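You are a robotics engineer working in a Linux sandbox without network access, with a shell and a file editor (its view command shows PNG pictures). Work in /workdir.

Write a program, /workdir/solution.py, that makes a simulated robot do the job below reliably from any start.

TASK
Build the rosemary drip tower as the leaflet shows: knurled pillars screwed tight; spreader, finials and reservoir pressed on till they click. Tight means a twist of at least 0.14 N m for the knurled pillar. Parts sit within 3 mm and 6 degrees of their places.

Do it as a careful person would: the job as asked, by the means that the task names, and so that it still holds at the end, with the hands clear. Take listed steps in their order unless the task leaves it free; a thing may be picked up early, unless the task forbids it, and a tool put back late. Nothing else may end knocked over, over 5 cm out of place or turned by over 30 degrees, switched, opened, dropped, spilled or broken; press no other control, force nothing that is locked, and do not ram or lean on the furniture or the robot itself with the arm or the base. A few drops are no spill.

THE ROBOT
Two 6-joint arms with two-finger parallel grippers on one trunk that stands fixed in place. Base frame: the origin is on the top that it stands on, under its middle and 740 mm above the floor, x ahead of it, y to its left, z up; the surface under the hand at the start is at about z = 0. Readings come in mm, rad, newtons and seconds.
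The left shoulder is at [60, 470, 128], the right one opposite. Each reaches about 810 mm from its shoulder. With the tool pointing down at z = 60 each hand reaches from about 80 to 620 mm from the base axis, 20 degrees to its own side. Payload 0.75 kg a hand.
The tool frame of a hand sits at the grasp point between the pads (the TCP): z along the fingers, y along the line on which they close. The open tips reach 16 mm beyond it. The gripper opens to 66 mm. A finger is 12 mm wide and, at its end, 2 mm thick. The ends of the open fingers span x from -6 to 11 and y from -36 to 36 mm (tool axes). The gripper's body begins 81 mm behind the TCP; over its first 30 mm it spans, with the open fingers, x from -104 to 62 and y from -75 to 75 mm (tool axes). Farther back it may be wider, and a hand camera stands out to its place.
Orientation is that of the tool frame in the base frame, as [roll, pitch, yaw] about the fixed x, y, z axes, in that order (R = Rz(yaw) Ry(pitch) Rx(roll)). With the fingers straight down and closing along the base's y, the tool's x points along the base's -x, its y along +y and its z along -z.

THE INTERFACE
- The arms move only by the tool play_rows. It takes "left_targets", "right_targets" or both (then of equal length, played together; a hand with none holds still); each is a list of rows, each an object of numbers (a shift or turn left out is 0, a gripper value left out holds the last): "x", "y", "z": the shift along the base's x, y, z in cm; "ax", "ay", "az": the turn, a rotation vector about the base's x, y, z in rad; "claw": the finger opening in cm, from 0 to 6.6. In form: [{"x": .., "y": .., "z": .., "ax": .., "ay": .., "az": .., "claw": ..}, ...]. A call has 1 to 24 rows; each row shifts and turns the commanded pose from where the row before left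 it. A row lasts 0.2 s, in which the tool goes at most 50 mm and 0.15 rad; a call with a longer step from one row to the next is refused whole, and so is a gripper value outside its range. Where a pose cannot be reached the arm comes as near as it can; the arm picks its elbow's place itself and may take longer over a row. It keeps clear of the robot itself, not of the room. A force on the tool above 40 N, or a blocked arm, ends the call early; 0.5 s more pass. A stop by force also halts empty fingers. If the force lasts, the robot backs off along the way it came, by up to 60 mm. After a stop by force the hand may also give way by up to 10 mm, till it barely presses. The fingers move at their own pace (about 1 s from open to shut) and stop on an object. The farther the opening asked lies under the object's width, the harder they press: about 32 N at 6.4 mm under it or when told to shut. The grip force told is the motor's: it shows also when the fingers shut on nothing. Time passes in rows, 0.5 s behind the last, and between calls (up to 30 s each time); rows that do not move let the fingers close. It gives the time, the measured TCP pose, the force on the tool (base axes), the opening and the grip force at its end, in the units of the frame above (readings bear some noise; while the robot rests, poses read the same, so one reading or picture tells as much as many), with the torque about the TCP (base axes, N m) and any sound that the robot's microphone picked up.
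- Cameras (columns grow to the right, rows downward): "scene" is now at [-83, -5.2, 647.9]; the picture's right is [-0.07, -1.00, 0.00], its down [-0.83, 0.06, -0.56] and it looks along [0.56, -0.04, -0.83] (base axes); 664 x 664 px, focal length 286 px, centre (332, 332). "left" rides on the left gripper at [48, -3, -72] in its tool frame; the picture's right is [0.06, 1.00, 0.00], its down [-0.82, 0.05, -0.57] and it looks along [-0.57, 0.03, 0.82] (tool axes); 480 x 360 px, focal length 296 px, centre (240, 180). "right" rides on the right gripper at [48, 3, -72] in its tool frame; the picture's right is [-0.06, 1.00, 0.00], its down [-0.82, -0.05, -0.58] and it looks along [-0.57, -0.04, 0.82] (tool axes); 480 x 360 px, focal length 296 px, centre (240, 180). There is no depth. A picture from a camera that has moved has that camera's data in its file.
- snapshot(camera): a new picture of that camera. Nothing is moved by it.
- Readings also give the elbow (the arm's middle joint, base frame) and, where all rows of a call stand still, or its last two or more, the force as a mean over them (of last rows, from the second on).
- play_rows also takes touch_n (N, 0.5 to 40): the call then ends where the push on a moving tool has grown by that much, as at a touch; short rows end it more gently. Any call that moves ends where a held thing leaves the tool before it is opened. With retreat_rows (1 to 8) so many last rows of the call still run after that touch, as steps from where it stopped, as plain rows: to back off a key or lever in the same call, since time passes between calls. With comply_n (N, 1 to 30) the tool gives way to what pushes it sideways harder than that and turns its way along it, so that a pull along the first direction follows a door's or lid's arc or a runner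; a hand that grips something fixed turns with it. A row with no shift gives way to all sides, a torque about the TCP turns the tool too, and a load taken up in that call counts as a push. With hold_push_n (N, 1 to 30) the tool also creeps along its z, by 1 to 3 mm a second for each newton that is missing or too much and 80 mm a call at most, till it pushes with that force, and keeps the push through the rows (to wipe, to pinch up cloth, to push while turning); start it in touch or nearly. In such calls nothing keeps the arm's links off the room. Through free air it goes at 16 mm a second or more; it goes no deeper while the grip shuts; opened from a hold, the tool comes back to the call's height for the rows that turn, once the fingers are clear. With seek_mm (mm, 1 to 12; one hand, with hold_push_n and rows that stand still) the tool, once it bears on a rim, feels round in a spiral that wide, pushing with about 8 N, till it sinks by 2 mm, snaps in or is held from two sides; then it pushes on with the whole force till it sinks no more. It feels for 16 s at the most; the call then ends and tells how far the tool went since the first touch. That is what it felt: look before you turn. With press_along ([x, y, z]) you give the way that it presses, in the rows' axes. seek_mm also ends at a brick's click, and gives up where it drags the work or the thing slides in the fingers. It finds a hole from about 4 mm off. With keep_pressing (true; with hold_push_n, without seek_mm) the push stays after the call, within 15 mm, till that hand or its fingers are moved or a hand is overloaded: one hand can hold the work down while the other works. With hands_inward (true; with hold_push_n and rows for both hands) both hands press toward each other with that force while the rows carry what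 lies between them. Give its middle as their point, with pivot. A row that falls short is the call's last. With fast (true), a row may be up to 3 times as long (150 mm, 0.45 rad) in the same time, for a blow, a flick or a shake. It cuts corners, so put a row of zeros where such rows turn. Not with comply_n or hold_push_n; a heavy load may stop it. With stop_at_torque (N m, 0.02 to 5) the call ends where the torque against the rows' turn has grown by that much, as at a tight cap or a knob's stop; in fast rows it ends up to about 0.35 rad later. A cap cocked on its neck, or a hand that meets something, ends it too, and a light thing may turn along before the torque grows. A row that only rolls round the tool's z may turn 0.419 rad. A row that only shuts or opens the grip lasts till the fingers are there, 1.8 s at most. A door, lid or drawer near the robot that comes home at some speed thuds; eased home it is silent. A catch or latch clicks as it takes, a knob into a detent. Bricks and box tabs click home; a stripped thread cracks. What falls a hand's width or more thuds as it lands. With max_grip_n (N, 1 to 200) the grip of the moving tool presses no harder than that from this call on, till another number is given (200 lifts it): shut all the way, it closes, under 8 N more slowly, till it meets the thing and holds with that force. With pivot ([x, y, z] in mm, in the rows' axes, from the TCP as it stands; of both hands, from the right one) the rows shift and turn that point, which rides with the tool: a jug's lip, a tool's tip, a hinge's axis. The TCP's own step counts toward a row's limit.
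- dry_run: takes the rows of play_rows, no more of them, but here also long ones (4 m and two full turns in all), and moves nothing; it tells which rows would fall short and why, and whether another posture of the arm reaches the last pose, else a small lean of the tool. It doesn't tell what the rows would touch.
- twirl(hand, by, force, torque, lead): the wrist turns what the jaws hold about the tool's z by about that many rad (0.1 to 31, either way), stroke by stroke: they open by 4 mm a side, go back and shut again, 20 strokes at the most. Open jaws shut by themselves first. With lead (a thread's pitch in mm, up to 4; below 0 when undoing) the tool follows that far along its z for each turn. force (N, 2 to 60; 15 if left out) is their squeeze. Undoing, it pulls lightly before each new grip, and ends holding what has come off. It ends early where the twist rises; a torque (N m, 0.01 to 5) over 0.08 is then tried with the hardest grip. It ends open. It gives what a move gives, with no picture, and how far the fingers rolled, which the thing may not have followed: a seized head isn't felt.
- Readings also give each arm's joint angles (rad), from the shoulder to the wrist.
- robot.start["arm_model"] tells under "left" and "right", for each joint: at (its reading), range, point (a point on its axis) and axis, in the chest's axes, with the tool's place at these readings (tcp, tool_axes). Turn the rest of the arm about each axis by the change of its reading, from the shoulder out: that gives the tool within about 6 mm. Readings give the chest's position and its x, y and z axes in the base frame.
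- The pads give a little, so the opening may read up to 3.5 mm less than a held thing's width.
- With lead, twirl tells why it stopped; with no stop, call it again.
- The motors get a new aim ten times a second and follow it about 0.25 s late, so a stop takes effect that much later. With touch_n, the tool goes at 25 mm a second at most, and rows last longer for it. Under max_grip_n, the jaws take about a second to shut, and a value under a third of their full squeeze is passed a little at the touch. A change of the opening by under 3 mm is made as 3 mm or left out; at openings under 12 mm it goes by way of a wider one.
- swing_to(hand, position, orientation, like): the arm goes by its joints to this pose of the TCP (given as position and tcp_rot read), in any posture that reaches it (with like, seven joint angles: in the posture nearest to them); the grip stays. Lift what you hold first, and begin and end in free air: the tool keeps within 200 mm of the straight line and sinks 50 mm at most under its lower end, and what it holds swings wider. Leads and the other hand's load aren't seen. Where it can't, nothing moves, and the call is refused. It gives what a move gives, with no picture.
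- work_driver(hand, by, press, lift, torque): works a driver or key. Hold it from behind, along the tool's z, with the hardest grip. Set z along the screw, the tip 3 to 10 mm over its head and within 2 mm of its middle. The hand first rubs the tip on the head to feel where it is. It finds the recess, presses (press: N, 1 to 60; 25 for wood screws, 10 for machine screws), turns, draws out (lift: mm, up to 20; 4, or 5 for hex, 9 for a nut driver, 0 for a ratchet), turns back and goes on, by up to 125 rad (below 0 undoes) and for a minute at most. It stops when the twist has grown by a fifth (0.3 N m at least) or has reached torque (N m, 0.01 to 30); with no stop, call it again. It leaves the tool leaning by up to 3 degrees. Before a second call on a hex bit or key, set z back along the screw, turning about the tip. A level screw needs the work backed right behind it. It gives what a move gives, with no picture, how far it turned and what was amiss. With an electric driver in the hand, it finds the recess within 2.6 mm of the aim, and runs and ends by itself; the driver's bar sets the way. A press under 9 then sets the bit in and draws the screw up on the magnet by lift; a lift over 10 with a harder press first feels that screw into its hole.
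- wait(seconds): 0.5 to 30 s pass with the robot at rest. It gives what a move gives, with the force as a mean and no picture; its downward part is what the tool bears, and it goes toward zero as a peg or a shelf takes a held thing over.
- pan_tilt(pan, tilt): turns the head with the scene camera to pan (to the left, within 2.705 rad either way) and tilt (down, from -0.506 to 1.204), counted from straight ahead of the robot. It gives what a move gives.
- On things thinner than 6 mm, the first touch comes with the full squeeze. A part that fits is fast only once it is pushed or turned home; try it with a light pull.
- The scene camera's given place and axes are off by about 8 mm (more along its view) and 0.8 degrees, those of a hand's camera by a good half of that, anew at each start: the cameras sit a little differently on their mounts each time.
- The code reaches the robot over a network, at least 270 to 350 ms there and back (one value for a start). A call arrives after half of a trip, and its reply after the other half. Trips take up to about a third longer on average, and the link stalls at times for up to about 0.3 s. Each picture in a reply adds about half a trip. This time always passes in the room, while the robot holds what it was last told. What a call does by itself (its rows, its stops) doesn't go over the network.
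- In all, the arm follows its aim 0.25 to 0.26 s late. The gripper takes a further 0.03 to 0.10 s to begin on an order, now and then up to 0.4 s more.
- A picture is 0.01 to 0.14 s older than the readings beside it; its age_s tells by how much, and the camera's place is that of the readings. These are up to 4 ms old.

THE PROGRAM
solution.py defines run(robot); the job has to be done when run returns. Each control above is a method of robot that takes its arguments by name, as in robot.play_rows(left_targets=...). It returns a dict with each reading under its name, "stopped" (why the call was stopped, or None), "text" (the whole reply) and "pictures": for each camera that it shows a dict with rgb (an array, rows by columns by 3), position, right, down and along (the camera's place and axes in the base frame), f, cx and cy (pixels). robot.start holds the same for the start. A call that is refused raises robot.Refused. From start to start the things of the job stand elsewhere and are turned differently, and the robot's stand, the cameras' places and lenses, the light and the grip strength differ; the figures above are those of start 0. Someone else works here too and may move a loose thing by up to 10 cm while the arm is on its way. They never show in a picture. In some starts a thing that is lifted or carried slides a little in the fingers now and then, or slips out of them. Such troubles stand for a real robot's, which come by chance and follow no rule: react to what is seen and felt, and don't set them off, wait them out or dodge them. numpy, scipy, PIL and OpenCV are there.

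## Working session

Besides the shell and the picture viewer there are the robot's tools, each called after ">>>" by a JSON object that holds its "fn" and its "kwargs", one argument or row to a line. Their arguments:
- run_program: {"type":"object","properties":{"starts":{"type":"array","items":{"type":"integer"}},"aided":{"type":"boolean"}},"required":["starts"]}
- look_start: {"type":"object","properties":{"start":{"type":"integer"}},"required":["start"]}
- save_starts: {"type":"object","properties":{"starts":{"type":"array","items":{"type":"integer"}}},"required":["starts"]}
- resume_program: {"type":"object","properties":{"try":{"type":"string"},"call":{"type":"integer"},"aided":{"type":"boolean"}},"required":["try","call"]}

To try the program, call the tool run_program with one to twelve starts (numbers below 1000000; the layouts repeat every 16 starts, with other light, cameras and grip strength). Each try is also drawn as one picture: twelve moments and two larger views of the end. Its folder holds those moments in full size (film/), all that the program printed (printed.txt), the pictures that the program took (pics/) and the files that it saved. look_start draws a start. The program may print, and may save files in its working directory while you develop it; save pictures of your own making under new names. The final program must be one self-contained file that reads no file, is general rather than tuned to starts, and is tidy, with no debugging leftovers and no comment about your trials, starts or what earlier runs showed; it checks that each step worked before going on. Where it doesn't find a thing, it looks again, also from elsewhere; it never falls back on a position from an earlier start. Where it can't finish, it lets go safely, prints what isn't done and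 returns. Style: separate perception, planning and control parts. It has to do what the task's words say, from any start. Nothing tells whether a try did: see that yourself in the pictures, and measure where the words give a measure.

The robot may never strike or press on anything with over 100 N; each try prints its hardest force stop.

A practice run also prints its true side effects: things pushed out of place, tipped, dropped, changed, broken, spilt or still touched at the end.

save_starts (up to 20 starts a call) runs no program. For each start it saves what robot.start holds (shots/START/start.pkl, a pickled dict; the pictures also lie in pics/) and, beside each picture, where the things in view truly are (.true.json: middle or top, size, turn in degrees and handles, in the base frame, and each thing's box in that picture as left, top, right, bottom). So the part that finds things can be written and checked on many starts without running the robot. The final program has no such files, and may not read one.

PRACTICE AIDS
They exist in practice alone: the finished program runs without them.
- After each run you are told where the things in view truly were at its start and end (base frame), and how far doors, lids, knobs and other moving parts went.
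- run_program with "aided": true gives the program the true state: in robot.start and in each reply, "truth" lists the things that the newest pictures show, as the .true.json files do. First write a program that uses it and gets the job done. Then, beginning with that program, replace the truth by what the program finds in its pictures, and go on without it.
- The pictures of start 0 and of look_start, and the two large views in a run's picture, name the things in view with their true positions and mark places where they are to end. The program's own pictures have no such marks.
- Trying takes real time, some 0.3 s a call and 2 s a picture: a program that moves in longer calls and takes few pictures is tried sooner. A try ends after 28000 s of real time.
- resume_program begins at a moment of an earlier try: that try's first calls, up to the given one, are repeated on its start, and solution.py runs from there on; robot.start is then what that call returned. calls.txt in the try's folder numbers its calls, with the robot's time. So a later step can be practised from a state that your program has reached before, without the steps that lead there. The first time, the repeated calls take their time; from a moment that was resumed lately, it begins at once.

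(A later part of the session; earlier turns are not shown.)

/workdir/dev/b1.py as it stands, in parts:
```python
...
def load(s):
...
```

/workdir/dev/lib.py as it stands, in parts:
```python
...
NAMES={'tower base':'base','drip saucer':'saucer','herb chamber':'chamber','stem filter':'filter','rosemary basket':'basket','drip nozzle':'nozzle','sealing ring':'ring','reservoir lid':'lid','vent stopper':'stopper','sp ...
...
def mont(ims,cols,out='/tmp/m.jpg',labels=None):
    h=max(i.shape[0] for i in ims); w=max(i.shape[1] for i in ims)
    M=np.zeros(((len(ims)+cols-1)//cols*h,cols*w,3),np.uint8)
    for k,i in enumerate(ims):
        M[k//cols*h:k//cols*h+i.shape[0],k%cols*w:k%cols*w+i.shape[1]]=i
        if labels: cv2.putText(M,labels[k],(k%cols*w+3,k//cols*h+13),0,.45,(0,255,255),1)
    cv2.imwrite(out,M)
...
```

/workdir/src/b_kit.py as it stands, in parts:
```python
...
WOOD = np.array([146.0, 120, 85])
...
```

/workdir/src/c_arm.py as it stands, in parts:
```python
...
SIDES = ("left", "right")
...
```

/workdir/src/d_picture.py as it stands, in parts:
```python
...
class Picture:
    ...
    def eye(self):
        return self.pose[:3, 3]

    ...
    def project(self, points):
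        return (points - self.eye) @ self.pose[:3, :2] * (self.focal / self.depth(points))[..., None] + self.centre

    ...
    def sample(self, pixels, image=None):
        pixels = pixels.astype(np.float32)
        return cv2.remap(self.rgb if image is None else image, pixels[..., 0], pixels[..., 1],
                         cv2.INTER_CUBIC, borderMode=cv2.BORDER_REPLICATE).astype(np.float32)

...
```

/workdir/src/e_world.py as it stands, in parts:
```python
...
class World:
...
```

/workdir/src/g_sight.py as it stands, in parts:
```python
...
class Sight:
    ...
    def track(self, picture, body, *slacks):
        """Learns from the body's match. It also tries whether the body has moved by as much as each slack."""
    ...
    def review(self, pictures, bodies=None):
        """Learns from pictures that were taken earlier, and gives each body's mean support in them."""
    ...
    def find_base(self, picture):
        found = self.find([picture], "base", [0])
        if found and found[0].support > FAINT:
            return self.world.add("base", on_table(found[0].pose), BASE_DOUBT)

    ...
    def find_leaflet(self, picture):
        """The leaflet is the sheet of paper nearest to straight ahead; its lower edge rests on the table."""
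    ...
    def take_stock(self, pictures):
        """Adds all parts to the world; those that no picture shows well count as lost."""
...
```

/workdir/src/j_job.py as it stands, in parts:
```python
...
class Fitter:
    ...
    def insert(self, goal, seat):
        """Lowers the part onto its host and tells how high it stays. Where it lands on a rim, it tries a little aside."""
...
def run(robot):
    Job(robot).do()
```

View /tmp/m.jpg

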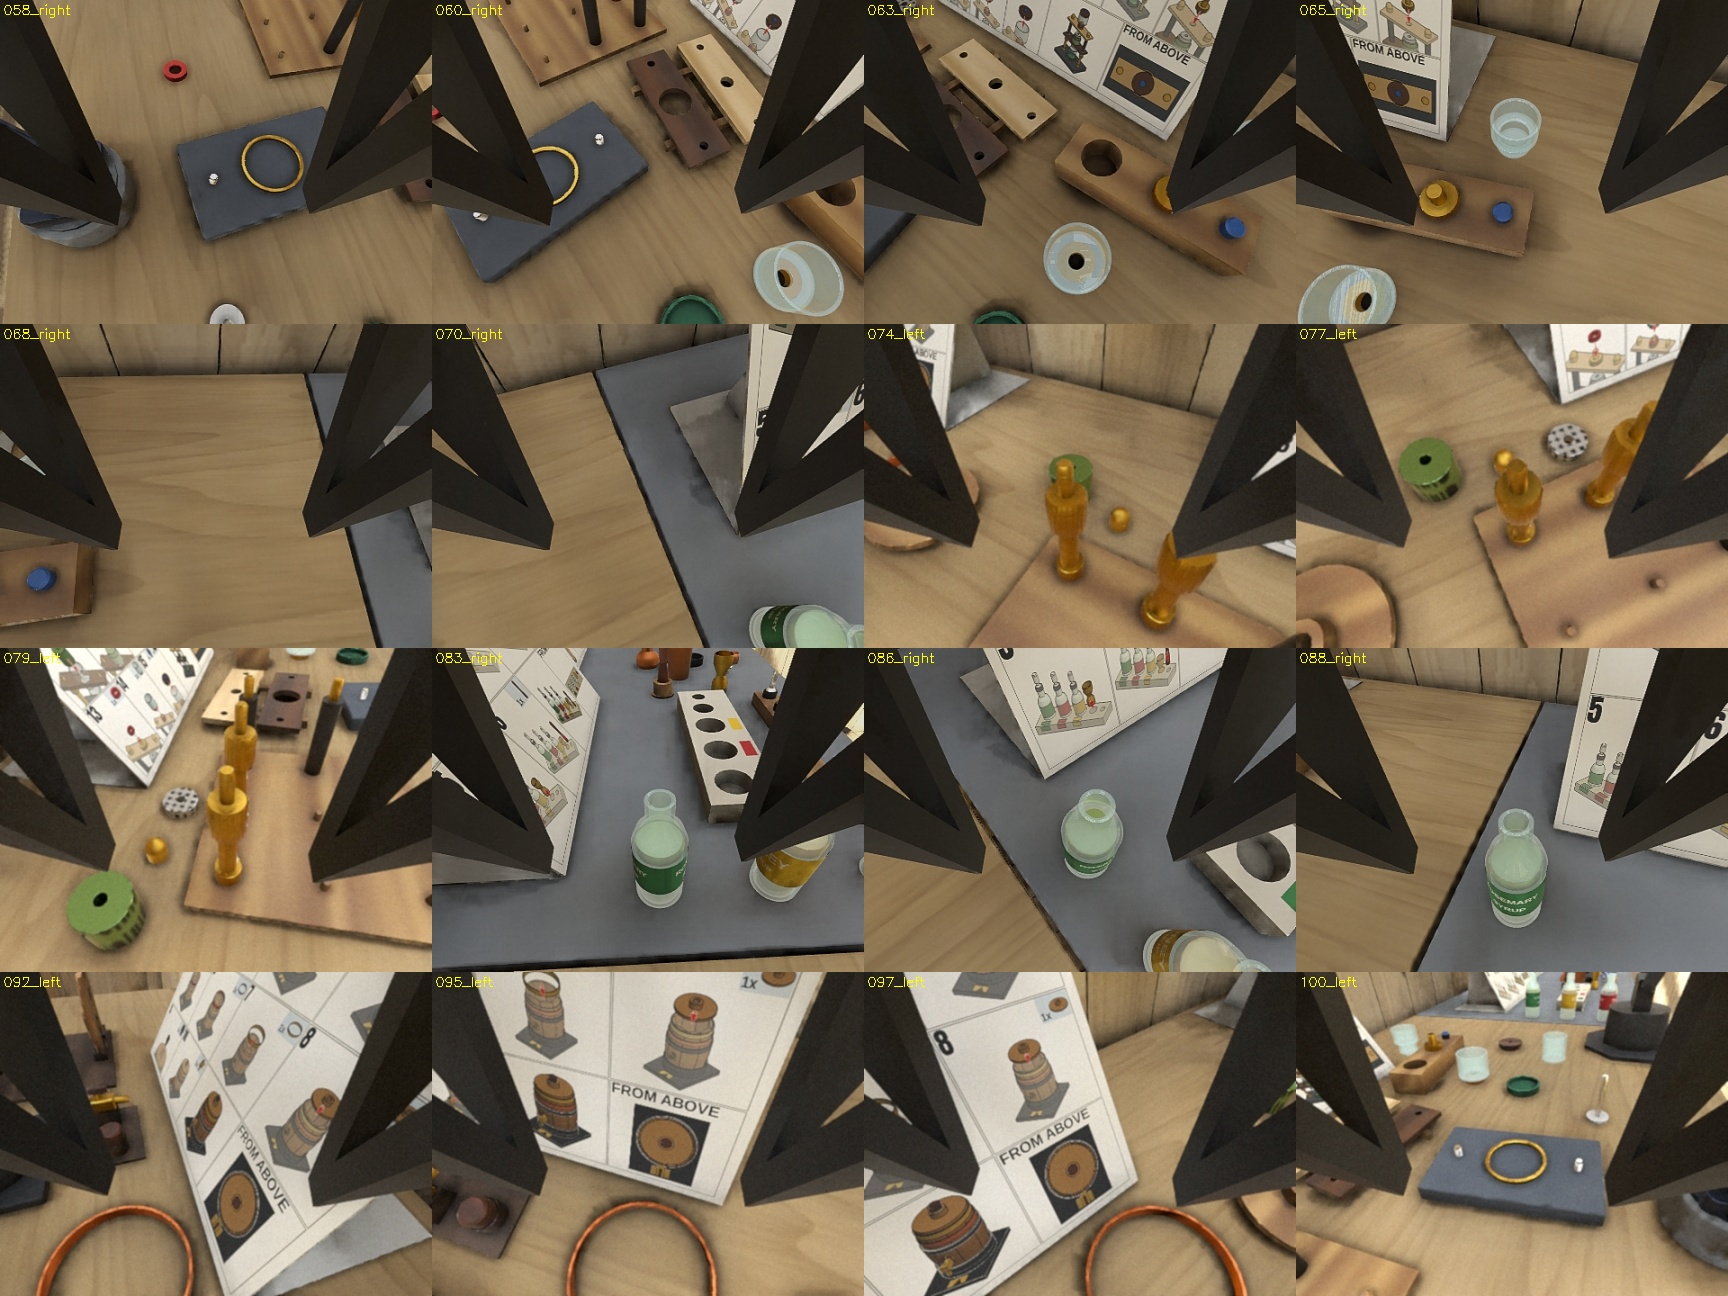

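```bash
cd /workdir/runs; for r in *; do n=$(ls $r/pics 2>/dev/null | grep -c png); [ $n -gt 25 ] && echo -n "$r:$n "; done; echo; ls ../shots | tr '\n' ' '; ls 044_start75/pics | head -8; cat 044_start75/pics/006_left.json; df -h /workdir | tail -1; cat ../src/d_picture.py
```

```text
041_start64:265 041_start69:233 043_start58:74 043_start61:74 043_start62:72 043_start64:80 043_start66:74 043_start68:77 044_start70:235 044_start71:279 044_start72:220 044_start73:766 044_start74:250 044_start75:272 045_start75:43 046_start73:47 
0 1 10 11 12 13 14 15 2 3 4 5 6 7 8 9 000_left.json
000_left.png
000_right.json
000_right.png
000_scene.json
000_scene.png
004_scene.json
004_scene.png
{"position": [298.4, 531.6, 284.3], "right": [-0.3087, 0.9508, 0.0261], "down": [0.9377, 0.2997, 0.1758], "along": [0.1593, 0.0787, -0.9841], "f": 296.3, "cx": 240.0, "cy": 180.0, "age_s": 0.042}/dev/vda        252G   13G   69G  16% /
# ======================================================================================
# Perception: matching a shape to a picture
# ======================================================================================

# The outline of a finger as the hand's camera sees it, in the tool frame, y counted from the pad.
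FINGER_OUTLINE = np.array([(-11.8, 2.77, -13.2), (-1.6, 0, 16), (8.3, 0, 16), (8.3, 1.6, 16), (12.1, 10.3, -3.2)])
FINGER_COVER = np.array([(-28, 7.2, -60), *FINGER_OUTLINE, (14, 19, -11), (14, 150, -11), (-28, 150, -60)])


@functools.cache
def paint_table(paint):
    """How like the paint each colour is, from 0 to 255, for 64 levels of red, green and blue."""
    levels = (np.arange(64, dtype=np.float32) + 0.5) / 64
    colours = np.stack(np.meshgrid(levels, levels, levels, indexing="ij"), -1).reshape(-1, 1, 3)
    hue, saturation, value = cv2.cvtColor(colours, cv2.COLOR_RGB2HSV)[:, 0].T
    traits = (hue + 60) % 360 - 60, saturation * 100, value * 100
    strays = [sum(((x - np.clip(x, *span)) / soft) ** 2 for x, span, soft in zip(traits, spans, (3, 4, 5)))
              for spans in PAINTS[paint]]
    return (255 * np.exp(-np.min(strays, 0) / 2)).astype(np.uint8).reshape(64, 64, 64)


def likeness(colours, paint):
    level = (np.clip(colours, 0, 255) // 4).astype(np.uint8)
    return paint_table(paint)[level[..., 0], level[..., 1], level[..., 2]] / np.float32(255)


def wood_colour(rgb, earlier):
    """The colour that wood has in a picture; the earlier one counts for more where little wood shows."""
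    pixels = rgb[::4, ::4].reshape(-1, 3) + 1.0
    red, green, blue = pixels.T
    wooden = (abs(green - 135) < 65) & (abs(red / green - 1.3) < 0.22) & (abs(blue / green - 0.7) < 0.14)
    share = min(1, 5 * wooden.mean())
    return earlier + share * (np.median(pixels[wooden], 0) - earlier) if share else earlier


def finger_points(outline, opening):
    return [(outline + [0, opening / 2, 0]) * [1, sign, 1] for sign in (-1, 1)]


class Picture:
    def __init__(self, shot, wood):
        self.rgb = np.clip(shot["rgb"] * (WOOD / wood) + 0.5, 0, 255).astype(np.uint8)
        self.rgb[shot["rgb"].min(2) > 250] = 255
        self.focal, self.centre = shot["f"], np.array([shot["cx"], shot["cy"]]) - 0.5
        self.size = np.array(self.rgb.shape[1::-1])
        left, _, right = np.linalg.svd(np.transpose([shot["right"], shot["down"], shot["along"]]))
        self.pose = pose(shot["position"], left @ right)
        self.covered = np.zeros(self.rgb.shape[:2], np.uint8)

    @property
    def eye(self):
        return self.pose[:3, 3]

    def depth(self, points):
        return np.maximum((points - self.eye) @ self.pose[:3, 2], 1e-3)

    def project(self, points):
        return (points - self.eye) @ self.pose[:3, :2] * (self.focal / self.depth(points))[..., None] + self.centre

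    def on_level(self, pixels, height):
        """Where the rays through the pixels meet a level plane."""
        rays = (pixels - self.centre) / self.focal @ self.pose[:3, :2].T + self.pose[:3, 2]
        return self.eye + rays * (height - self.eye[2]) / np.minimum(rays[..., 2:], -1e-3)

    def cover(self, polygon):
        corners = self.project(polygon).round().astype(np.int32)
        cv2.fillPoly(self.covered, [corners], 1)
        cv2.polylines(self.covered, [corners], True, 1, 7)

    def shows(self, pixels):
        inside = np.all((pixels > 3) & (pixels < self.size - 4), -1)
        column, row = np.moveaxis(np.clip(pixels + 0.5, 0, self.size - 1).astype(int), -1, 0)
        return inside & (self.covered[row, column] == 0)

    def sample(self, pixels, image=None):
        pixels = pixels.astype(np.float32)
        return cv2.remap(self.rgb if image is None else image, pixels[..., 0], pixels[..., 1],
                         cv2.INTER_CUBIC, borderMode=cv2.BORDER_REPLICATE).astype(np.float32)

    def slopes(self, points, normals, about):
        """How far each point moves along its normal in the picture when it is nudged about a place."""
        ahead = ((self.project(points) - self.centre) * normals).sum(1)
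        shift = np.c_[normals * self.focal, -ahead] @ self.pose[:3, :3].T / self.depth(points)[:, None]
        return np.c_[shift, cross(points - about, shift)]


class Outline:
    """Points along the edges of a shape that a picture should show, with their normals in the picture."""

    def __init__(self, picture, rows, paints, share=1.0):
        self.picture, self.points, self.paints, self.share = picture, rows[:, :3], paints, share
        self.pixels = picture.project(self.points)
        along = unit(picture.project(self.points + rows[:, 3:6] / 100) - self.pixels)
        self.normals = np.c_[along[:, 1], -along[:, 0]]
        outward = ((picture.project(self.points + rows[:, 6:] / 100) - self.pixels) * self.normals).sum(1)
        self.normals[outward < 0] *= -1
        self.crease = ~rows[:, 6:].any(1)

    def __len__(self):
        return len(self.points)

    @classmethod
    def of(cls, picture, shape, T, screens=()):
        """The screens are pairs of shape and pose that may stand in front."""
        eye = apply(inverse(T), picture.eye)
        spacing = max(2.5 * np.linalg.norm(eye - shape.middle) / picture.focal, shape.reach / 30)
        groups = [solid.edges(eye, spacing) for solid in shape.solids]
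        paints = np.repeat([solid.paint for solid in shape.solids], [len(group) for group in groups])
        rows = np.vstack(groups)
        kept = np.flatnonzero(~shape.hides(rows[:, :3], eye, -0.25))
        whole = max(len(kept), 1)
        rows = (rows.reshape(-1, 3) @ T[:3, :3].T).reshape(-1, 9)
        rows[:, :3] += T[:3, 3]
        kept = kept[picture.shows(picture.project(rows[kept, :3]))]
        for screen, place in screens:
            back = inverse(place)
            kept = kept[~screen.hides(apply(back, rows[kept, :3]), apply(back, picture.eye), -0.3)]
        return cls(picture, rows[kept], paints[kept], len(kept) / whole)

    def nearby_edges(self, reach):
        """The offsets of the three likeliest edges along each normal, and how well each suits the paint."""
        offsets = np.arange(-round(reach) - 3.5, round(reach) + 4, 0.5)
        across = self.pixels[:, None] + offsets[:, None] * self.normals[:, None]
        along = self.normals[:, None, ::-1] * [1, -1]
        colours = sum(self.picture.sample(across + k * along) for k in (-1, 0, 1)) / 3
        like = np.zeros(colours.shape[:2])
        for paint in set(self.paints):
            like[self.paints == paint] = likeness(colours[self.paints == paint], paint)
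        like = ndimage.uniform_filter1d(like, 5, axis=1)
        inside, outside = np.roll(like, 4, 1), np.roll(like, -4, 1)
        suits = np.where(self.crease[:, None], np.maximum(inside, outside) / 2, np.sqrt(abs(inside)) * (1 - outside / 2))
        slope = np.linalg.norm(ndimage.gaussian_filter1d(colours, 1.2, axis=1, order=1), axis=2)
        before, after = np.roll(slope, 1, 1), np.roll(slope, -1, 1)
        peak = (slope > before) & (slope >= after) & (abs(offsets) <= reach)
        merit = peak * slope ** 2 / (slope ** 2 + 9) * (0.12 + 0.88 * suits)
        exact = offsets + peak * (after - before) / np.maximum(2 * slope - before - after, 1e-6) / 4
        best = np.argsort(-merit * np.exp(-(offsets / reach) ** 2 / 2), 1)[:, :3]
        return np.take_along_axis(exact, best, 1), np.take_along_axis(merit, best, 1)

    def best_shift(self, spread):
        """The shift in pixels, of the given covariance, that lays the outline best on edges and paint."""
        reach = int(min(3 * np.sqrt(np.linalg.eigvalsh(spread)[-1]), 90)) + 2
        low = self.pixels.min(0).astype(int) - reach - 4
        size = self.pixels.max(0).astype(int) + reach + 6 - low
        grid = np.stack(np.meshgrid(*map(np.arange, size)), -1) + low
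        colours, seen = self.picture.sample(grid), self.picture.shows(grid)
        smooth = cv2.GaussianBlur(colours, (0, 0), 1 + reach / 40)
        gx, gy = cv2.Sobel(smooth, -1, 1, 0) / 8, cv2.Sobel(smooth, -1, 0, 1) / 8
        xx, xy, yy = (gx * gx).sum(2), (gx * gy).sum(2), (gy * gy).sum(2)
        nx, ny = self.normals.T
        terms = [((xx - yy) / (xx + yy + 25), self.pixels, nx * nx - ny * ny),
                 (2 * xy / (xx + yy + 25), self.pixels, 2 * nx * ny)]
        for paint in set(self.paints):
            like = cv2.GaussianBlur(likeness(colours, paint), (0, 0), 1 + reach / 40)
            own = 1.0 * (self.paints == paint)
            terms += [(like, self.pixels - 3 * self.normals, own), (like, self.pixels + 3 * self.normals, -0.7 * own * ~self.crease)]
        score = 0
        for image, pixels, weights in terms:
            stencil = np.zeros(size[::-1] - 2 * reach, np.float32)
            np.add.at(stencil, tuple((pixels - low - reach).round().astype(int).T[::-1]), weights / len(self))
            score = score + cv2.matchTemplate((image * seen).astype(np.float32), stencil, cv2.TM_CCORR)
        shifts = np.stack(np.meshgrid(*[np.arange(-reach, reach + 1)] * 2), -1)
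        score = score - 0.012 * (shifts @ np.linalg.inv(spread + np.eye(2)) * shifts).sum(2)
        return shifts.reshape(-1, 2)[score.argmax()]


@dataclass
class Match:
    """Where a picture puts a shape. The step from there that it asks for solves: information @ step = pull."""
    pose: np.ndarray
    information: np.ndarray
    pull: np.ndarray
    support: float
    share: float
    count: int


def align(outline_at, start, spread, T, reaches):
    """Moves the pose T till its outline lies on edges, held toward the start by that one's covariance."""
    for reach in reaches:
        outline = outline_at(T)
        if len(outline) < 10:
            return None
        offsets, merits = outline.nearby_edges(reach)
        slopes = outline.picture.slopes(outline.points, outline.normals, T[:3, 3])
        gone, step = difference(T, start), np.zeros(6)
        for width in np.geomspace(reach / 2, max(reach / 5, 0.6), 6):
            weights = merits * np.exp(-((offsets - (slopes @ step)[:, None]) / width) ** 2 / 2)
            weights /= (weights.sum(1, keepdims=True) + 0.2) * 0.3 * max(1, len(outline) / 25)
            information, pull = slopes.T * weights.sum(1) @ slopes, slopes.T @ (weights * offsets).sum(1)
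            step = spread @ np.linalg.solve(np.eye(6) + information @ spread, pull + information @ gone) - gone
        T = nudged(T, step)
    hits = (merits * np.exp(-(offsets - (slopes @ step)[:, None]) ** 2 / 2)).max(1)
    support = hits.sum() / (len(outline) - outline.crease.sum() / 2)
    return Match(T, information, pull - information @ step, support, outline.share, len(outline))


def match_shape(picture, shape, start, spread, screens=()):
    """Finds a shape near the pose where it is expected with the given covariance, or gives None if it is out of sight."""
    def outline_at(T):
        return first if T is start else Outline.of(picture, shape, T, screens)

    first = Outline.of(picture, shape, start, screens)
    if len(first) < 10:
        return None
    moves = picture.slopes(np.tile(first.points.mean(0), (2, 1)), np.eye(2), start[:3, 3])
    scatter = moves @ spread @ moves.T
    doubt = np.sqrt(np.trace(scatter))
    if doubt < 1.5:
        return align(outline_at, start, spread, start, (4, 2.5))
    step = spread @ moves.T @ np.linalg.solve(scatter + 0.1 * np.eye(2), first.best_shift(scatter))
    return align(outline_at, start, spread, nudged(start, step), [r for r in (9, 6) if r < doubt] + [4, 2.5])


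def match_fingers(picture, tool, opening):
    """The tool's pose as the picture of its fingers shows it."""
    def outline_at(T):
        rows = []
        for sign, corners in zip((-1, 1), finger_points(FINGER_OUTLINE, opening)):
            for a, b, count, outward in zip(corners, corners[1:], (20, 10, 2, 16), [(0, -sign, 0)] * 2 + [(1, 0, 1)] * 2):
                rows += [np.r_[apply(T, point), T[:3, :3] @ unit(b - a), T[:3, :3] @ outward]
                         for point in np.linspace(a, b, count + 4)[2:-2]]
        return Outline(picture, np.array(rows), np.repeat("black", len(rows)))

    return align(outline_at, tool, np.diag([3.5] * 3 + [0.005] * 3) ** 2, tool, (35, 25, 15, 8, 4, 2.5))
```

```bash
cd /workdir; cat src/h_plan.py
```

```text
# ======================================================================================
# Planning: free room, routes and grips
# ======================================================================================

# The point between the pads, in the tool frame, that a held part's axis passes through.
PINCH, FINGERTIPS = np.array([3.3, 0, 11]), 16.0
CAMERA, GAZE = np.array([48.0, 0, -72]), np.array([-0.574, 0, 0.818])
# A finger's cross sections: z, least and greatest x, inner and outer y.
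FINGER_SECTIONS = np.array([(-72, -22, 22, 7, 27), (-56, -27, 27, 7, 27), (-30, -19, 20, 4, 23),
                            (-5, -9, 12.5, 1, 12), (16, -1.6, 8.3, 0, 2)])
# Balls (x, y, z, radius) around the gripper's rail, camera, bracket and motor.
GRIPPER_BALLS = np.array([*[(x, y, -90, 21) for x in (-6, 6) for y in range(-60, 61, 20)], (50, 0, -75, 20),
                          (36, 0, -100, 24), (-50, 0, -118, 28), (-80, -6, -115, 28), (-80, 6, -115, 28),
                          (-70, 0, -142, 28), *[(0, 0, z, 38) for z in (-125, -160, -200)]], float)
BULKIER = {"leaflet": Shape(Slab("paper", (-5, -218, 0), (160, 218, 305))),
           "pole": Shape(rod("grey", 58, 0, 80), rod("grey", 42, 80, 660))}
WALL_BEHIND_LEAFLET = 175
AMPLE, ROUTE_MARGIN, STAND_OFF = 40.0, 22.0, 55.0


class Mishap(Exception):
    """Something cannot be done as things stand, or went otherwise than planned."""


@functools.cache
def hand_balls(opening):
    balls = []
    for z in (16, 13, 9, 4, -2, -9, -17, -26, -36, -47, -59):
        low, high, inner, outer = (np.interp(z, FINGER_SECTIONS[:, 0], column) for column in FINGER_SECTIONS.T[1:])
        section = [(0, inner), (0.5, inner), (1, inner), (0.25, outer), (0.75, outer)]
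        balls += [(low + share * (high - low), sign * (y + opening / 2), z, (16 - z) / 16)
                  for share, y in section for sign in (-1, 1)]
    return np.vstack([balls, GRIPPER_BALLS])


@functools.cache
def part_balls(kind):
    shape = SHAPES[kind]
    axes = [np.linspace(low + 3, high - 3, int((high - low) / 11) + 2) for low, high in zip(shape.low, shape.high)]
    grid = np.array(list(itertools.product(*axes)))
    distance = shape.distance(grid)
    return np.c_[grid, 0 * distance + 5][abs(distance + 2) < 6]


def forearm_points(frames):
    return frames[..., 2, None, :3, 3] + np.linspace(0, FOREARM, 7)[:, None] * frames[..., 2, None, :3, 2]


def rest_pose(side):
    return pose((300, SHOULDER[side][1], 280), FINGERS_DOWN)


class Room:
    """Tells how near a hand, with what it carries, comes to the things around it while the other arm rests."""

    def __init__(self, world, hand, opening, load=None, but=()):
        self.hand, self.balls = hand, hand_balls(round(opening))
        if load:
            extra = part_balls(load.kind)
            self.balls = np.vstack([self.balls, np.c_[apply(load.local, extra[:, :3]), extra[:, 3]]])
        self.things = [(BULKIER.get(body.kind, body.shape), inverse(body.pose))
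                       for body in world.present() if body.root is not load and body not in but]
        self.wall = min([body.pose[0, 3] + WALL_BEHIND_LEAFLET for body in world.all_of("leaflet")], default=np.inf)
        other, = set(SIDES) - {hand.side}
        frames = link_frames(other, joints_for(other, rest_pose(other)))
        self.other_arm = np.vstack([forearm_points(frames), apply(frames[-1], [-30 * UP, -110 * UP])])

    def gaps(self, postures):
        """A row for each posture: the gaps to the table, to the wall, to the other arm and to each thing."""
        frames = self.hand.frames_at(postures)
        tools = frames[:, -1] @ self.hand.flange
        points = self.balls[:, :3] @ np.swapaxes(tools[:, :3, :3], 1, 2) + tools[:, None, :3, 3]
        points = np.concatenate([points, forearm_points(frames)], 1)
        radii = np.broadcast_to(np.r_[self.balls[:, 3], [40] * 7], points.shape[:2])
        bulky = radii[0] > 20
        apart = np.linalg.norm(points[:, bulky, None] - self.other_arm, axis=-1).min(2) - radii[:, bulky] - 90
        columns = [(points[..., 2] - radii).min(1), (self.wall - points[..., 0] - radii).min(1), apart.min(1)]
        for shape, back in self.things:
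            local = apply(back, points)
            near = np.all(abs(local - shape.middle) < shape.high - shape.middle + AMPLE + radii[..., None], -1)
            gap = np.full(near.shape, AMPLE)
            if near.any():
                gap[near] = shape.distance(local[near]) - radii[near]
            columns.append(gap.min(1))
        return np.minimum(np.transpose(columns), AMPLE)


def sweep(side, a, b):
    """Roughly how far the hand's farthest point goes between two postures."""
    step = difference(forward(side, a), forward(side, b))
    return np.linalg.norm(step[:3]) + 110 * max(np.linalg.norm(step[3:]), abs(a - b).max())


def detours(side, q, top):
    """Postures above the given one, and above it but drawn in toward the shoulder."""
    T = forward(side, q)
    inward = unit((SHOULDER[side] - T[:3, 3]) * LEVEL)
    heights = {max(height, T[2, 3]) for height in (top, 130, 190, 260, 340, 400)}
    poses = np.array([shifted(T, inward * draw + UP * (height - T[2, 3])) for height in heights for draw in (0, 90, 220)])
    return np.clip(joints_for(side, poses), JOINT_LOW + 0.1, JOINT_HIGH - 0.05)


def plan_route(room, start, goal):
    """Postures that lead to the goal with a margin to all things, which may narrow toward both ends."""
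    side, ends = room.hand.side, np.array([start, goal])
    places, end_gaps = forward(side, ends)[:, :3, 3], room.gaps(ends)
    nodes = [np.vstack([q, detours(side, q, places[:, 2].max())]) for q in ends]

    @functools.cache
    def shortfall(*leg):
        a, b = (nodes[end][k] for end, k in leg)
        postures = np.linspace(a, b, int(sweep(side, a, b) / 22) + 2)
        away = np.linalg.norm(forward(side, postures)[:, None, :3, 3] - places, axis=2)
        wanted = np.minimum((end_gaps - 2 + 0.12 * away[..., None]).min(1), ROUTE_MARGIN)
        return (wanted - room.gaps(postures)).max()

    def length(pair):
        way = np.array([start, nodes[0][pair[0]], nodes[1][pair[1]], goal])
        return np.linalg.norm(np.diff(way, axis=0) * [4, 4, 3, 2, 2, 1], axis=1).sum() + 0.01 * sum(pair)

    pairs = sorted(itertools.product(*(range(len(group)) for group in nodes)), key=length)
    for allowed in (0, 6, 13):
        for i, j in pairs:
            if all(shortfall(*leg) <= allowed for leg in (((0, 0), (0, i)), ((1, j), (1, 0)), ((0, i), (1, j)))):
                return [nodes[0][i]] * (i > 0) + [nodes[1][j]] * (j > 0) + [goal]
    raise Mishap(f"the {side} hand finds no free way")


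def backed(T, distance):
    return T @ pose(-UP * distance)


def strain(q):
    """A cost for postures near the joints' limits or with a twisted wrist; infinite beyond the limits."""
    nearness = np.maximum(1 - leeway(q) / [0.2, 0.1, 0.4, 0.2, 0.4, 0.3], 0) ** 2 * [2, 2, 3, 2, 1.5, 2]
    return np.where(leeway(q).min(-1) > 0, nearness.sum(-1) + 0.4 * q[..., 3] ** 2 + 0.15 * q[..., 5] ** 2, np.inf)


def best_stop(room, tools, lift, stand_off=STAND_OFF):
    """The cost and the pose of the best tool pose that the hand can leave both backward and upward."""
    ways = np.stack([tools, *[backed(tools, stand_off * share) for share in (0.4, 1)], tools, tools], 1)
    ways[:, 3:, 2, 3] += lift * np.array([0.4, 1])
    postures = room.hand.readings_for(ways)
    costs = np.where(np.ptp(postures, axis=1).max(1) < 1.0, strain(postures).max(1), np.inf)
    fit = np.isfinite(costs)
    if fit.any():
        gaps = room.gaps(postures[fit].reshape(-1, 6)).reshape(fit.sum(), ways.shape[1], -1).min(1)
        costs[fit] += np.where(gaps.min(1) > 0.4, 8 * (np.maximum(1 - gaps / 20, 0) ** 2).sum(1), np.inf)
    return costs.min(), tools[costs.argmin()]


# The angles, in degrees, between the fingers and a part's axis that are tried; more for a part that has toppled.
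SLANTS, SIDE_SLANTS = (-75, -50, -30, -15, 0, 12, 24, 33, 41, 48, 55, 75), (45, 55, 65, 80, 100, 120, 135, 148)


@dataclass
class Grip:
    """The tool's pose in the frame of the part that it holds, and how wide the fingers open around it."""
    tool: np.ndarray
    width: float
    opening: float
    cost: float


def reaching_down(along, lowest, slant):
    """The tool's pose, in a part's frame, in which the fingertips reach down to the given height."""
    return pose((along, 0, lowest + 5 * (abs(np.sin(slant)) + abs(np.cos(slant)))), hand_axes(0, slant)) @ pose(-PINCH)


def grip_of(hold, degrees, spare=18, back=0.0):
    """Where room is short, the fingers can open with less to spare and stay back a little, at a cost."""
    width, along, lowest = hold
    tool = backed(reaching_down(along, lowest, degrees * DEG), back)
    foot = apply(inverse(tool), (along, 0, 0)) - CAMERA
    unseen = np.clip(12 - np.arctan2(-foot[0], foot[2]) / DEG, 0, 15) / 5
    cost = ((degrees - 8) / 26) ** 2 + (along / 27) ** 2 + unseen + 18 - spare + 2 * back
    return Grip(tool, width, min(width + spare, FULLY_OPEN), cost)


def pinches_only(kind, grip):
    """Whether the shut hand touches the part nowhere but with its pads."""
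    balls = hand_balls(round(grip.width))
    return (SHAPES[kind].distance(apply(grip.tool, balls[:, :3])) - balls[:, 3] * (balls[:, 3] > 10)).min() > -0.7


@functools.cache
def grips(kind, toppled):
    """The ways to hold a part, the handiest first: upright, near its middle, with its foot in the camera's view."""
    found = [grip_of(hold, degrees) for hold in HOLDS[kind] for degrees in SLANTS]
    if toppled:
        extra = [grip_of(hold, sign * degrees, *reserve) for hold in HOLDS[kind] + SIDE_HOLDS.get(kind, [])
                 for degrees in SIDE_SLANTS for sign in (1, -1) for reserve in ((16, 0), (11, 2))]
        found += [grip for grip in extra if pinches_only(kind, grip)]
    else:
        found += [grip_of(hold, degrees, 8, max(1.5 - hold[2], 0)) for hold in HOLDS[kind] for degrees in SLANTS]
    return sorted(found, key=lambda grip: grip.cost)


@dataclass
class Carry:
    """A hand, its grip, and the tool's poses where it takes a part and where it sets it down."""
    hand: Hand
    grip: Grip
    pick: np.ndarray
    place: np.ndarray
    cost: float


PICK_LIFT, TOPPLED = 35.0, 30 * DEG


def plan_carry(world, body, start, seat, lift, shunned=()):
    """The best way to take a part from the start to the seat in one hand, or None. Shunned picks are left out."""
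    best, limit = None, np.inf
    for grip, hand in itertools.product(grips(body.kind, tilt_of(start) > TOPPLED), world.hands.values()):
        if grip.cost >= limit:
            break
        room = Room(world, hand, grip.opening, but=[body])
        picks = start @ spins(body.kind) @ grip.tool
        picks = picks[[not any(side == hand.side and np.linalg.norm(difference(T, bad) * np.repeat([0.01, 1], 3)) < 0.3
                               for side, bad in shunned) for T in picks]]
        pick_cost, pick = best_stop(room, picks, PICK_LIFT) if len(picks) else (np.inf, None)
        if grip.cost + pick_cost < limit:
            place_cost, place = best_stop(room, seat @ spins(body.kind) @ grip.tool, lift, 35)
            if grip.cost + pick_cost + place_cost < limit:
                limit = grip.cost + pick_cost + place_cost
                best = Carry(hand, grip, pick, place, limit)
    return best


def free_spots(world, body):
    """A few places on the table, spread out in front of the robot, where a part has room to stand."""
    spots = np.array(list(itertools.product(range(100, 480, 20), range(-400, 401, 20), [0.0])))
    room = np.min([BULKIER.get(other.kind, other.shape).distance(apply(inverse(other.pose), spots + 5 * UP))
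                   for other in world.present() if other is not body], 0) - body.shape.radius
    chosen = []
    for k in np.argsort(abs(spots[:, 1]) / 12 - np.minimum(room, 45)):
        if room[k] > 8 and all(flat_distance(spots[k], spot) > 110 for spot in chosen):
            chosen.append(spots[k])
    return chosen[:6]


def laid_at(spot, body, R):
    """The pose in which a part that is turned that way touches the table at the spot."""
    lowest = min((solid.corners @ R[2]).min() for solid in body.shape.solids)
    return pose(spot - R @ body.shape.middle * LEVEL - UP * lowest, R)


def plan_stopover(world, body, seat, shunned):
    """A carry to a free spot from which the part can be taken on to its seat, or None."""
    ways = [rot_z(a * DEG) for a in ((0,) if body.shape.round else (0, 90))]
    lying = body.pose[:3, :3] if tilt_of(body.pose) < np.pi - TOPPLED else rot_y(np.pi / 2)
    ways += [rot_z(a * DEG) @ lying for a in range(0, 360, 60) if tilt_of(body.pose) > TOPPLED]
    for R, spot in itertools.product(ways, free_spots(world, body)):
        stop = laid_at(spot, body, R)
        carry = plan_carry(world, body, body.pose, stop, PICK_LIFT, shunned)
        if carry and plan_carry(world, body, stop, seat.pose, seat.clearing):
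            return carry


def plan_set_down(world, hand, body):
    """A pose in which a hand can leave its part on the table: standing if that can be done, else lying."""
    room, spots = Room(world, hand, min(hand.opening + 18, FULLY_OPEN), but=[body]), free_spots(world, body)
    for R in (np.eye(3), FINGERS_DOWN @ body.local[:3, :3]):
        stops = np.array([laid_at(spot, body, rot_z(a * DEG) @ R) for spot in spots for a in range(0, 360, 30)])
        for rise in (0, 4, 10):
            cost, tool = best_stop(room, pose(UP * rise) @ stops @ inverse(body.local), PICK_LIFT)
            if cost < np.inf:
                return tool
    raise Mishap(f"there is no place to set the {body.kind} down")


class Seat:
    """Where a step's part belongs: on one host, or midway on two."""

    def __init__(self, step, hosts, along=0.0):
        self.step, self.hosts, self.along, self.base = step, hosts, along, hosts[0].root
        self.carrier = hosts[0] if len(hosts) == 1 else self.base
        self.clearing = step.depth + step.lead_in + 15

    @property
    def pose(self):
        mouths = [apply(host.pose, (self.along, 0, self.step.height + self.step.depth)) for host in self.hosts]
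        return pose(np.mean(mouths, 0) - UP * self.step.depth, rot_z(heading_of(mouths[-1] - mouths[0])))

    def is_blocked_by(self, body):
        return np.linalg.norm((body.pose - self.pose)[:3, 3]) < 30

    def holds(self, body):
        """Whether a part sits in the seat, or, if it drags, needs but a push."""
        x, y, z = (body.pose - self.pose)[:3, 3]
        high, askew = (self.step.depth - 2, 15 * DEG) if self.step.drags else (2.2, 4.5 * DEG)
        return np.hypot(x, y) < 3.5 and z < high and tilt_of(body.pose) < askew


class Guess:
    """Where, around its expected place, an opening may still be after the tries that missed it."""

    CELL, CATCH = 0.25, 0.8
    OFFSETS = np.moveaxis(np.mgrid[-20:21, -20:21], 0, -1) * CELL

    def __init__(self, likeliest):
        self.chance = (1 + ((self.OFFSETS - likeliest[:2]) ** 2).sum(2) / 3) ** -2

    def missed(self, offset):
        self.chance *= 1 - 0.85 * np.exp(-((self.OFFSETS - offset[:2]) ** 2).sum(2) / (2 * self.CATCH ** 2))

    def best(self):
        caught = ndimage.gaussian_filter(self.chance, self.CATCH / self.CELL, mode="constant")
        return np.r_[self.OFFSETS.reshape(-1, 2)[caught.argmax()], 0]


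def plan_twist(world, pillar):
    """The hand that best stands upright over a pillar, and its pose in the pillar's frame with the wrist wound back."""
    options = []
    for hand in world.hands.values():
        q = hand.readings_for(pose(apply(pillar.pose, UP * (HOLDS[pillar.kind][0][2] + FINGERTIPS)), FINGERS_DOWN))
        options.append((strain(q * [1, 1, 1, 1, 1, 0]), hand, inverse(pillar.pose) @ hand.pose_at(np.r_[q[:5], -2.6])))
    cost, hand, grip = min(options, key=lambda option: option[0])
    if cost == np.inf:
        raise Mishap("no hand can stand over the pillar")
    return hand, grip


def plan_shift(world, body):
    """The best way to take hold of a fitted part, or None."""
    hold, slants = SHIFT_HOLDS[body.kind]
    options = []
    for hand, grip in itertools.product(world.hands.values(), [grip_of(hold, degrees) for degrees in slants]):
        room = Room(world, hand, grip.opening, but=[body])
        cost, tool = best_stop(room, upright(body.pose) @ spins(body.kind) @ grip.tool, 3)
        if cost < np.inf:
            options.append(Carry(hand, grip, tool, tool, cost + grip.cost))
    return min(options, key=lambda carry: carry.cost, default=None)


def plan_press(world, body):
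    """The hand that best sets its fingertips on a part, and its pose then in the part's frame."""
    opening, height, across = PRESSES[body.kind]
    options = []
    for hand, degrees in itertools.product(world.hands.values(), range(0, 41, 8)):
        tips = pose(UP * height, hand_axes(0, degrees * DEG)) @ pose((-across, 0, -FINGERTIPS))
        cost, tool = best_stop(Room(world, hand, opening, but=[body, body.carrier]), body.pose @ spins(body.kind) @ tips, 22, 22)
        options.append((cost + (degrees / 14) ** 2, hand, inverse(body.pose) @ tool))
    cost, hand, tool = min(options, key=lambda option: option[0])
    if cost == np.inf:
        raise Mishap(f"no hand can press on the {body.kind}")
    return hand, tool


def sweep_view(side, inward, distance, height, slant, turn=0):
    """A pose on an arc around the shoulder; angles count from straight ahead toward the other arm."""
    place = SHOULDER[side] * LEVEL + rot_z(INWARD[side] * inward) @ [distance, 0, height]
    return pose(place, hand_axes(INWARD[side] * (inward + turn), slant))


def clear_view(room, T):
    """The pose, or the lowest one above it, in which the hand is well clear of all things."""
    side = room.hand.side
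    postures = joints_for(side, np.array([raised(T, rise) for rise in range(0, 240, 30)]))
    postures = np.clip(postures, JOINT_LOW + 0.15, JOINT_HIGH - 0.05)
    for q in postures[room.gaps(postures).min(1) > ROUTE_MARGIN / 2]:
        return room.hand.pose_at(q)
    raise Mishap("there is no room for the camera")


def view_of(side, point, inward, slant, distance, lowest):
    """A pose within reach whose camera looks at the point as nearly from the given side and distance as it can."""
    axes = hand_axes(bearing(side, point) + INWARD[side] * inward, slant)
    T = pose(point, axes) @ pose(-CAMERA - GAZE * distance)
    q = joints_for(side, raised(T, max(lowest - T[2, 3], 0)))
    return forward(side, np.clip(q, JOINT_LOW + 0.15, JOINT_HIGH - 0.05))
```

```bash
cd /workdir; ls shots/0 shots/0/pics; cat > /tmp/top.py <<'E'
import sys; sys.path.insert(0,'/workdir/dev')
exec(open('/workdir/dev/lib.py').read())
ims=[]
for s in range(16):
    st=pickle.load(open(f'/workdir/shots/{s}/start.pkl','rb')); p=Picture(st['pictures']['scene'],WOOD)
    c=4.0; X,Y=np.meshgrid(np.arange(760,-40,-c),np.arange(900,-900,-c),indexing='ij')
    im=p.sample(p.project(np.dstack([X,Y,0*X]))).clip(0,255).astype(np.uint8)[:,:,::-1].copy()
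    for y in (540,-540): cv2.line(im,(int((900-y)/c),0),(int((900-y)/c),200),(255,0,255),1)
    ims.append(im)
mont(ims,4,labels=[str(s) for s in range(16)])
E
python /tmp/top.py
```

```text
shots/0:
pics
start.pkl

shots/0/pics:
000_left.json
000_left.png
000_left.true.json
000_right.json
000_right.png
000_right.true.json
000_scene.json
000_scene.png
000_scene.true.json
```

View /tmp/m.jpg

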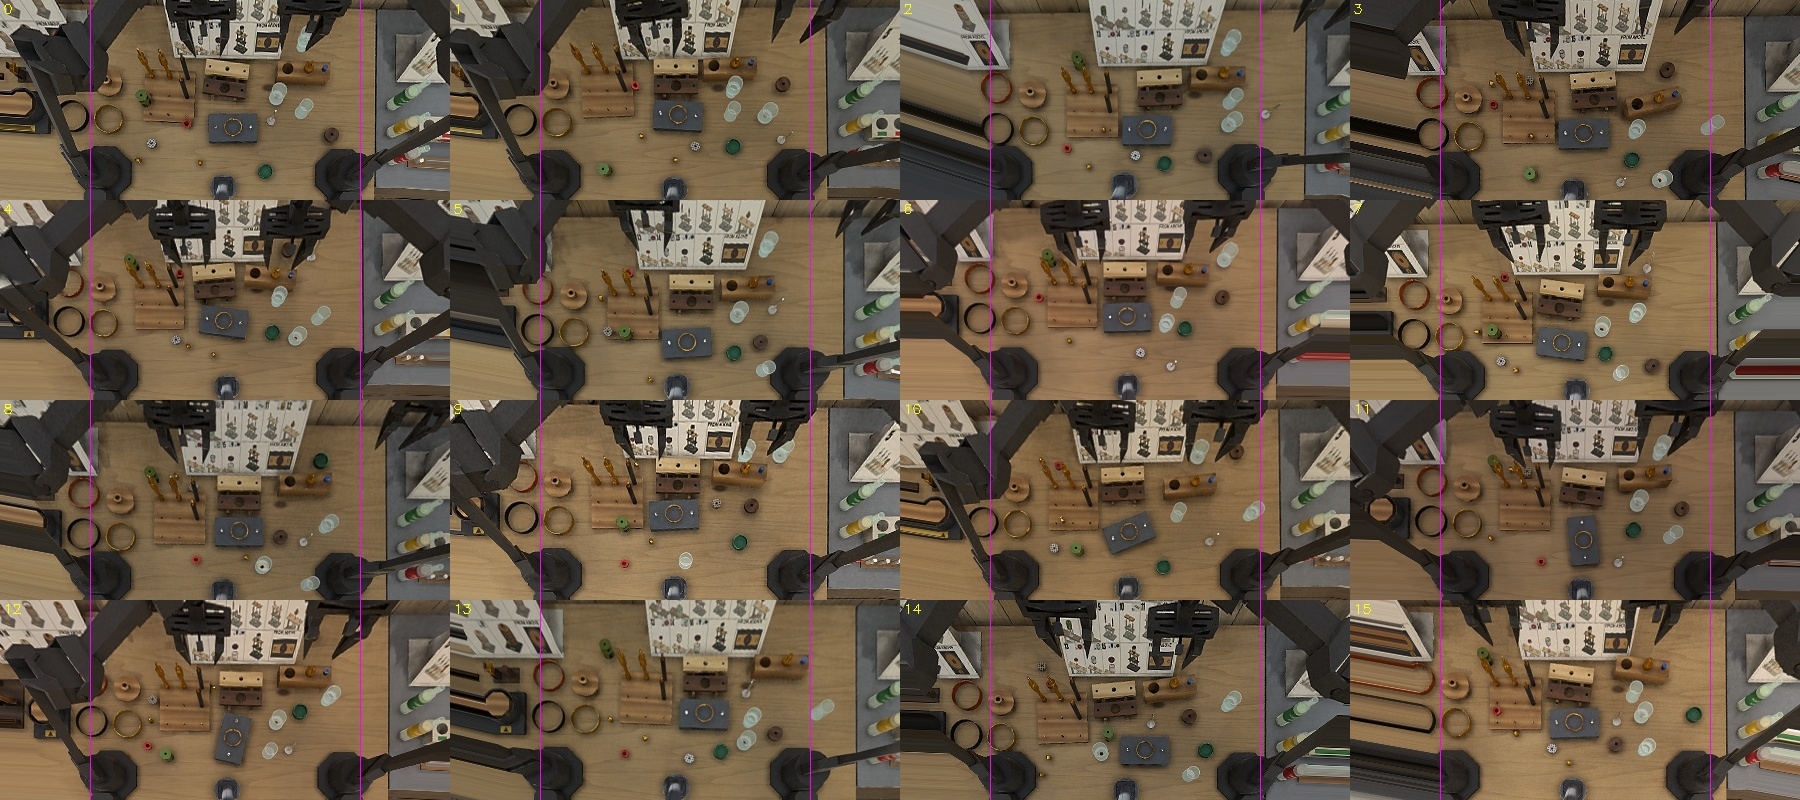

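```bash
cd /workdir
cat > dev/sv.py <<'E'
exec(open('/workdir/dev/lib.py').read())
say=lambda *a:None
def files_of(run): return sorted(glob.glob(f'/workdir/runs/{run}/pics/*.png'),key=lambda f:int(os.path.basename(f).split('_')[0]))
def num(f): return int(os.path.basename(f).split('_')[0])
def cam(f): return os.path.basename(f)[:-4].split('_')[1]
def load(f):
    s=json.load(open(f[:-3]+'json')); s['rgb']=cv2.imread(f)[:,:,::-1]; return s
class Feed:
    def snapshot(s,camera): return {'pictures':{camera:load(s.f)}}
def take(sight,f):
    sight.robot.f=f; p=sight.take(cam(f)); p.n=num(f); return p
def truth_of(run):
    s=int(run.split('start')[1])%16; T={}
    for c in ('scene','left','right'):
        j=json.load(open(f'/workdir/shots/{s}/pics/000_{c}.true.json'))
        for t in (j if isinstance(j,list) else j.get('things',[])): T[(t['name'],tuple(t['centre']))]=t
    return [(NAMES.get(t['name'],t['name']),np.array(t['centre'])) for t in T.values()]
def survey(run,stock=True):
    F=files_of(run); r=Feed(); s=int(run.split('start')[1])
    st={'pictures':{cam(f):load(f) for f in F[:3]}}
    L=pickle.load(open(f'/workdir/shots/{s}/start.pkl','rb')); st.update({k:v for k,v in L.items() if k!='pictures'}); r.start=st
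    W=World(); S=Sight(r,W); F=F[3:]
    ov=take(S,F[0]); base=S.find_base(ov); lf=S.find_leaflet(ov)
    pics=[]; k=1
    for side in SIDES:
        far=0
        while cam(F[k])==side:
            pics.append(take(S,F[k])); k+=1
            if side=='right' and pics[-1].eye[1]<-520 and pics[-1].eye[0]>380 and len(pics)>22: break
    pics.sort(key=lambda p:np.linalg.norm(p.project(base.middle)-p.centre)>110)
    pics.append(ov); S.review(pics)
    if lf: S.track(ov,lf)
    if stock: S.take_stock(pics)
    return S,pics,F[k:]
E
ls runs/044_start75/pics/000*; head -c 600 shots/11/pics/000_scene.true.json
```

```text
runs/044_start75/pics/000_left.json
runs/044_start75/pics/000_left.png
runs/044_start75/pics/000_right.json
runs/044_start75/pics/000_right.png
runs/044_start75/pics/000_scene.json
runs/044_start75/pics/000_scene.png
{"time_s": 0.0, "things": [{"name": "tower base", "centre": [201.0, -7.0, 17.0], "size": [190.0, 110.0, 33.0], "yaw": 6.0, "tilt": 0, "foot_top_z": [0.0, 33.0], "box": [314, 361, 370, 443]}, {"name": "drip saucer", "centre": [247.0, -205.0, 7.0], "size": [58.0, 58.0, 14.0], "yaw": -35.0, "tilt": 0, "foot_top_z": [0.0, 14.0], "box": [405, 369, 429, 392]}, {"name": "beaker", "centre": [218.0, -348.0, 26.0], "size": [49.0, 49.0, 52.0], "yaw": 118.0, "tilt": 0, "foot_top_z": [0.0, 52.0], "box": [466, 371, 495, 399]}, {"name": "plain pillar", "centre": [420.0, 155.0, 58.0], "size": [18.0, 18.0, 100
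```

>>> {"fn": "save_starts", "kwargs": {
  "starts": [58,61,62,64,66,68,69,70,71,72,73,74,75]
}}

```text
shots/58: start.pkl, pics/000_scene.true.json, pics/000_right.true.json, pics/000_left.true.json
shots/61: start.pkl, pics/000_scene.true.json, pics/000_right.true.json, pics/000_left.true.json
shots/62: start.pkl, pics/000_scene.true.json, pics/000_right.true.json, pics/000_left.true.json
shots/64: start.pkl, pics/000_scene.true.json, pics/000_right.true.json, pics/000_left.true.json
shots/66: start.pkl, pics/000_scene.true.json, pics/000_right.true.json, pics/000_left.true.json
shots/68: start.pkl, pics/000_scene.true.json, pics/000_right.true.json, pics/000_left.true.json
shots/69: start.pkl, pics/000_scene.true.json, pics/000_right.true.json, pics/000_left.true.json
shots/70: start.pkl, pics/000_scene.true.json, pics/000_right.true.json, pics/000_left.true.json
shots/71: start.pkl, pics/000_scene.true.json, pics/000_right.true.json, pics/000_left.true.json
shots/72: start.pkl, pics/000_scene.true.json, pics/000_right.true.json, pics/000_left.true.json
shots/73: start.pkl, pics/000_scene.true.json, pics/000_right.true.json, pics/000_left.true.json
shots/74: start.pkl, pics/000_scene.true.json, pics/000_right.true.json, pics/000_left.true.json
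shots/75: start.pkl, pics/000_scene.true.json, pics/000_right.true.json, pics/000_left.true.json
```

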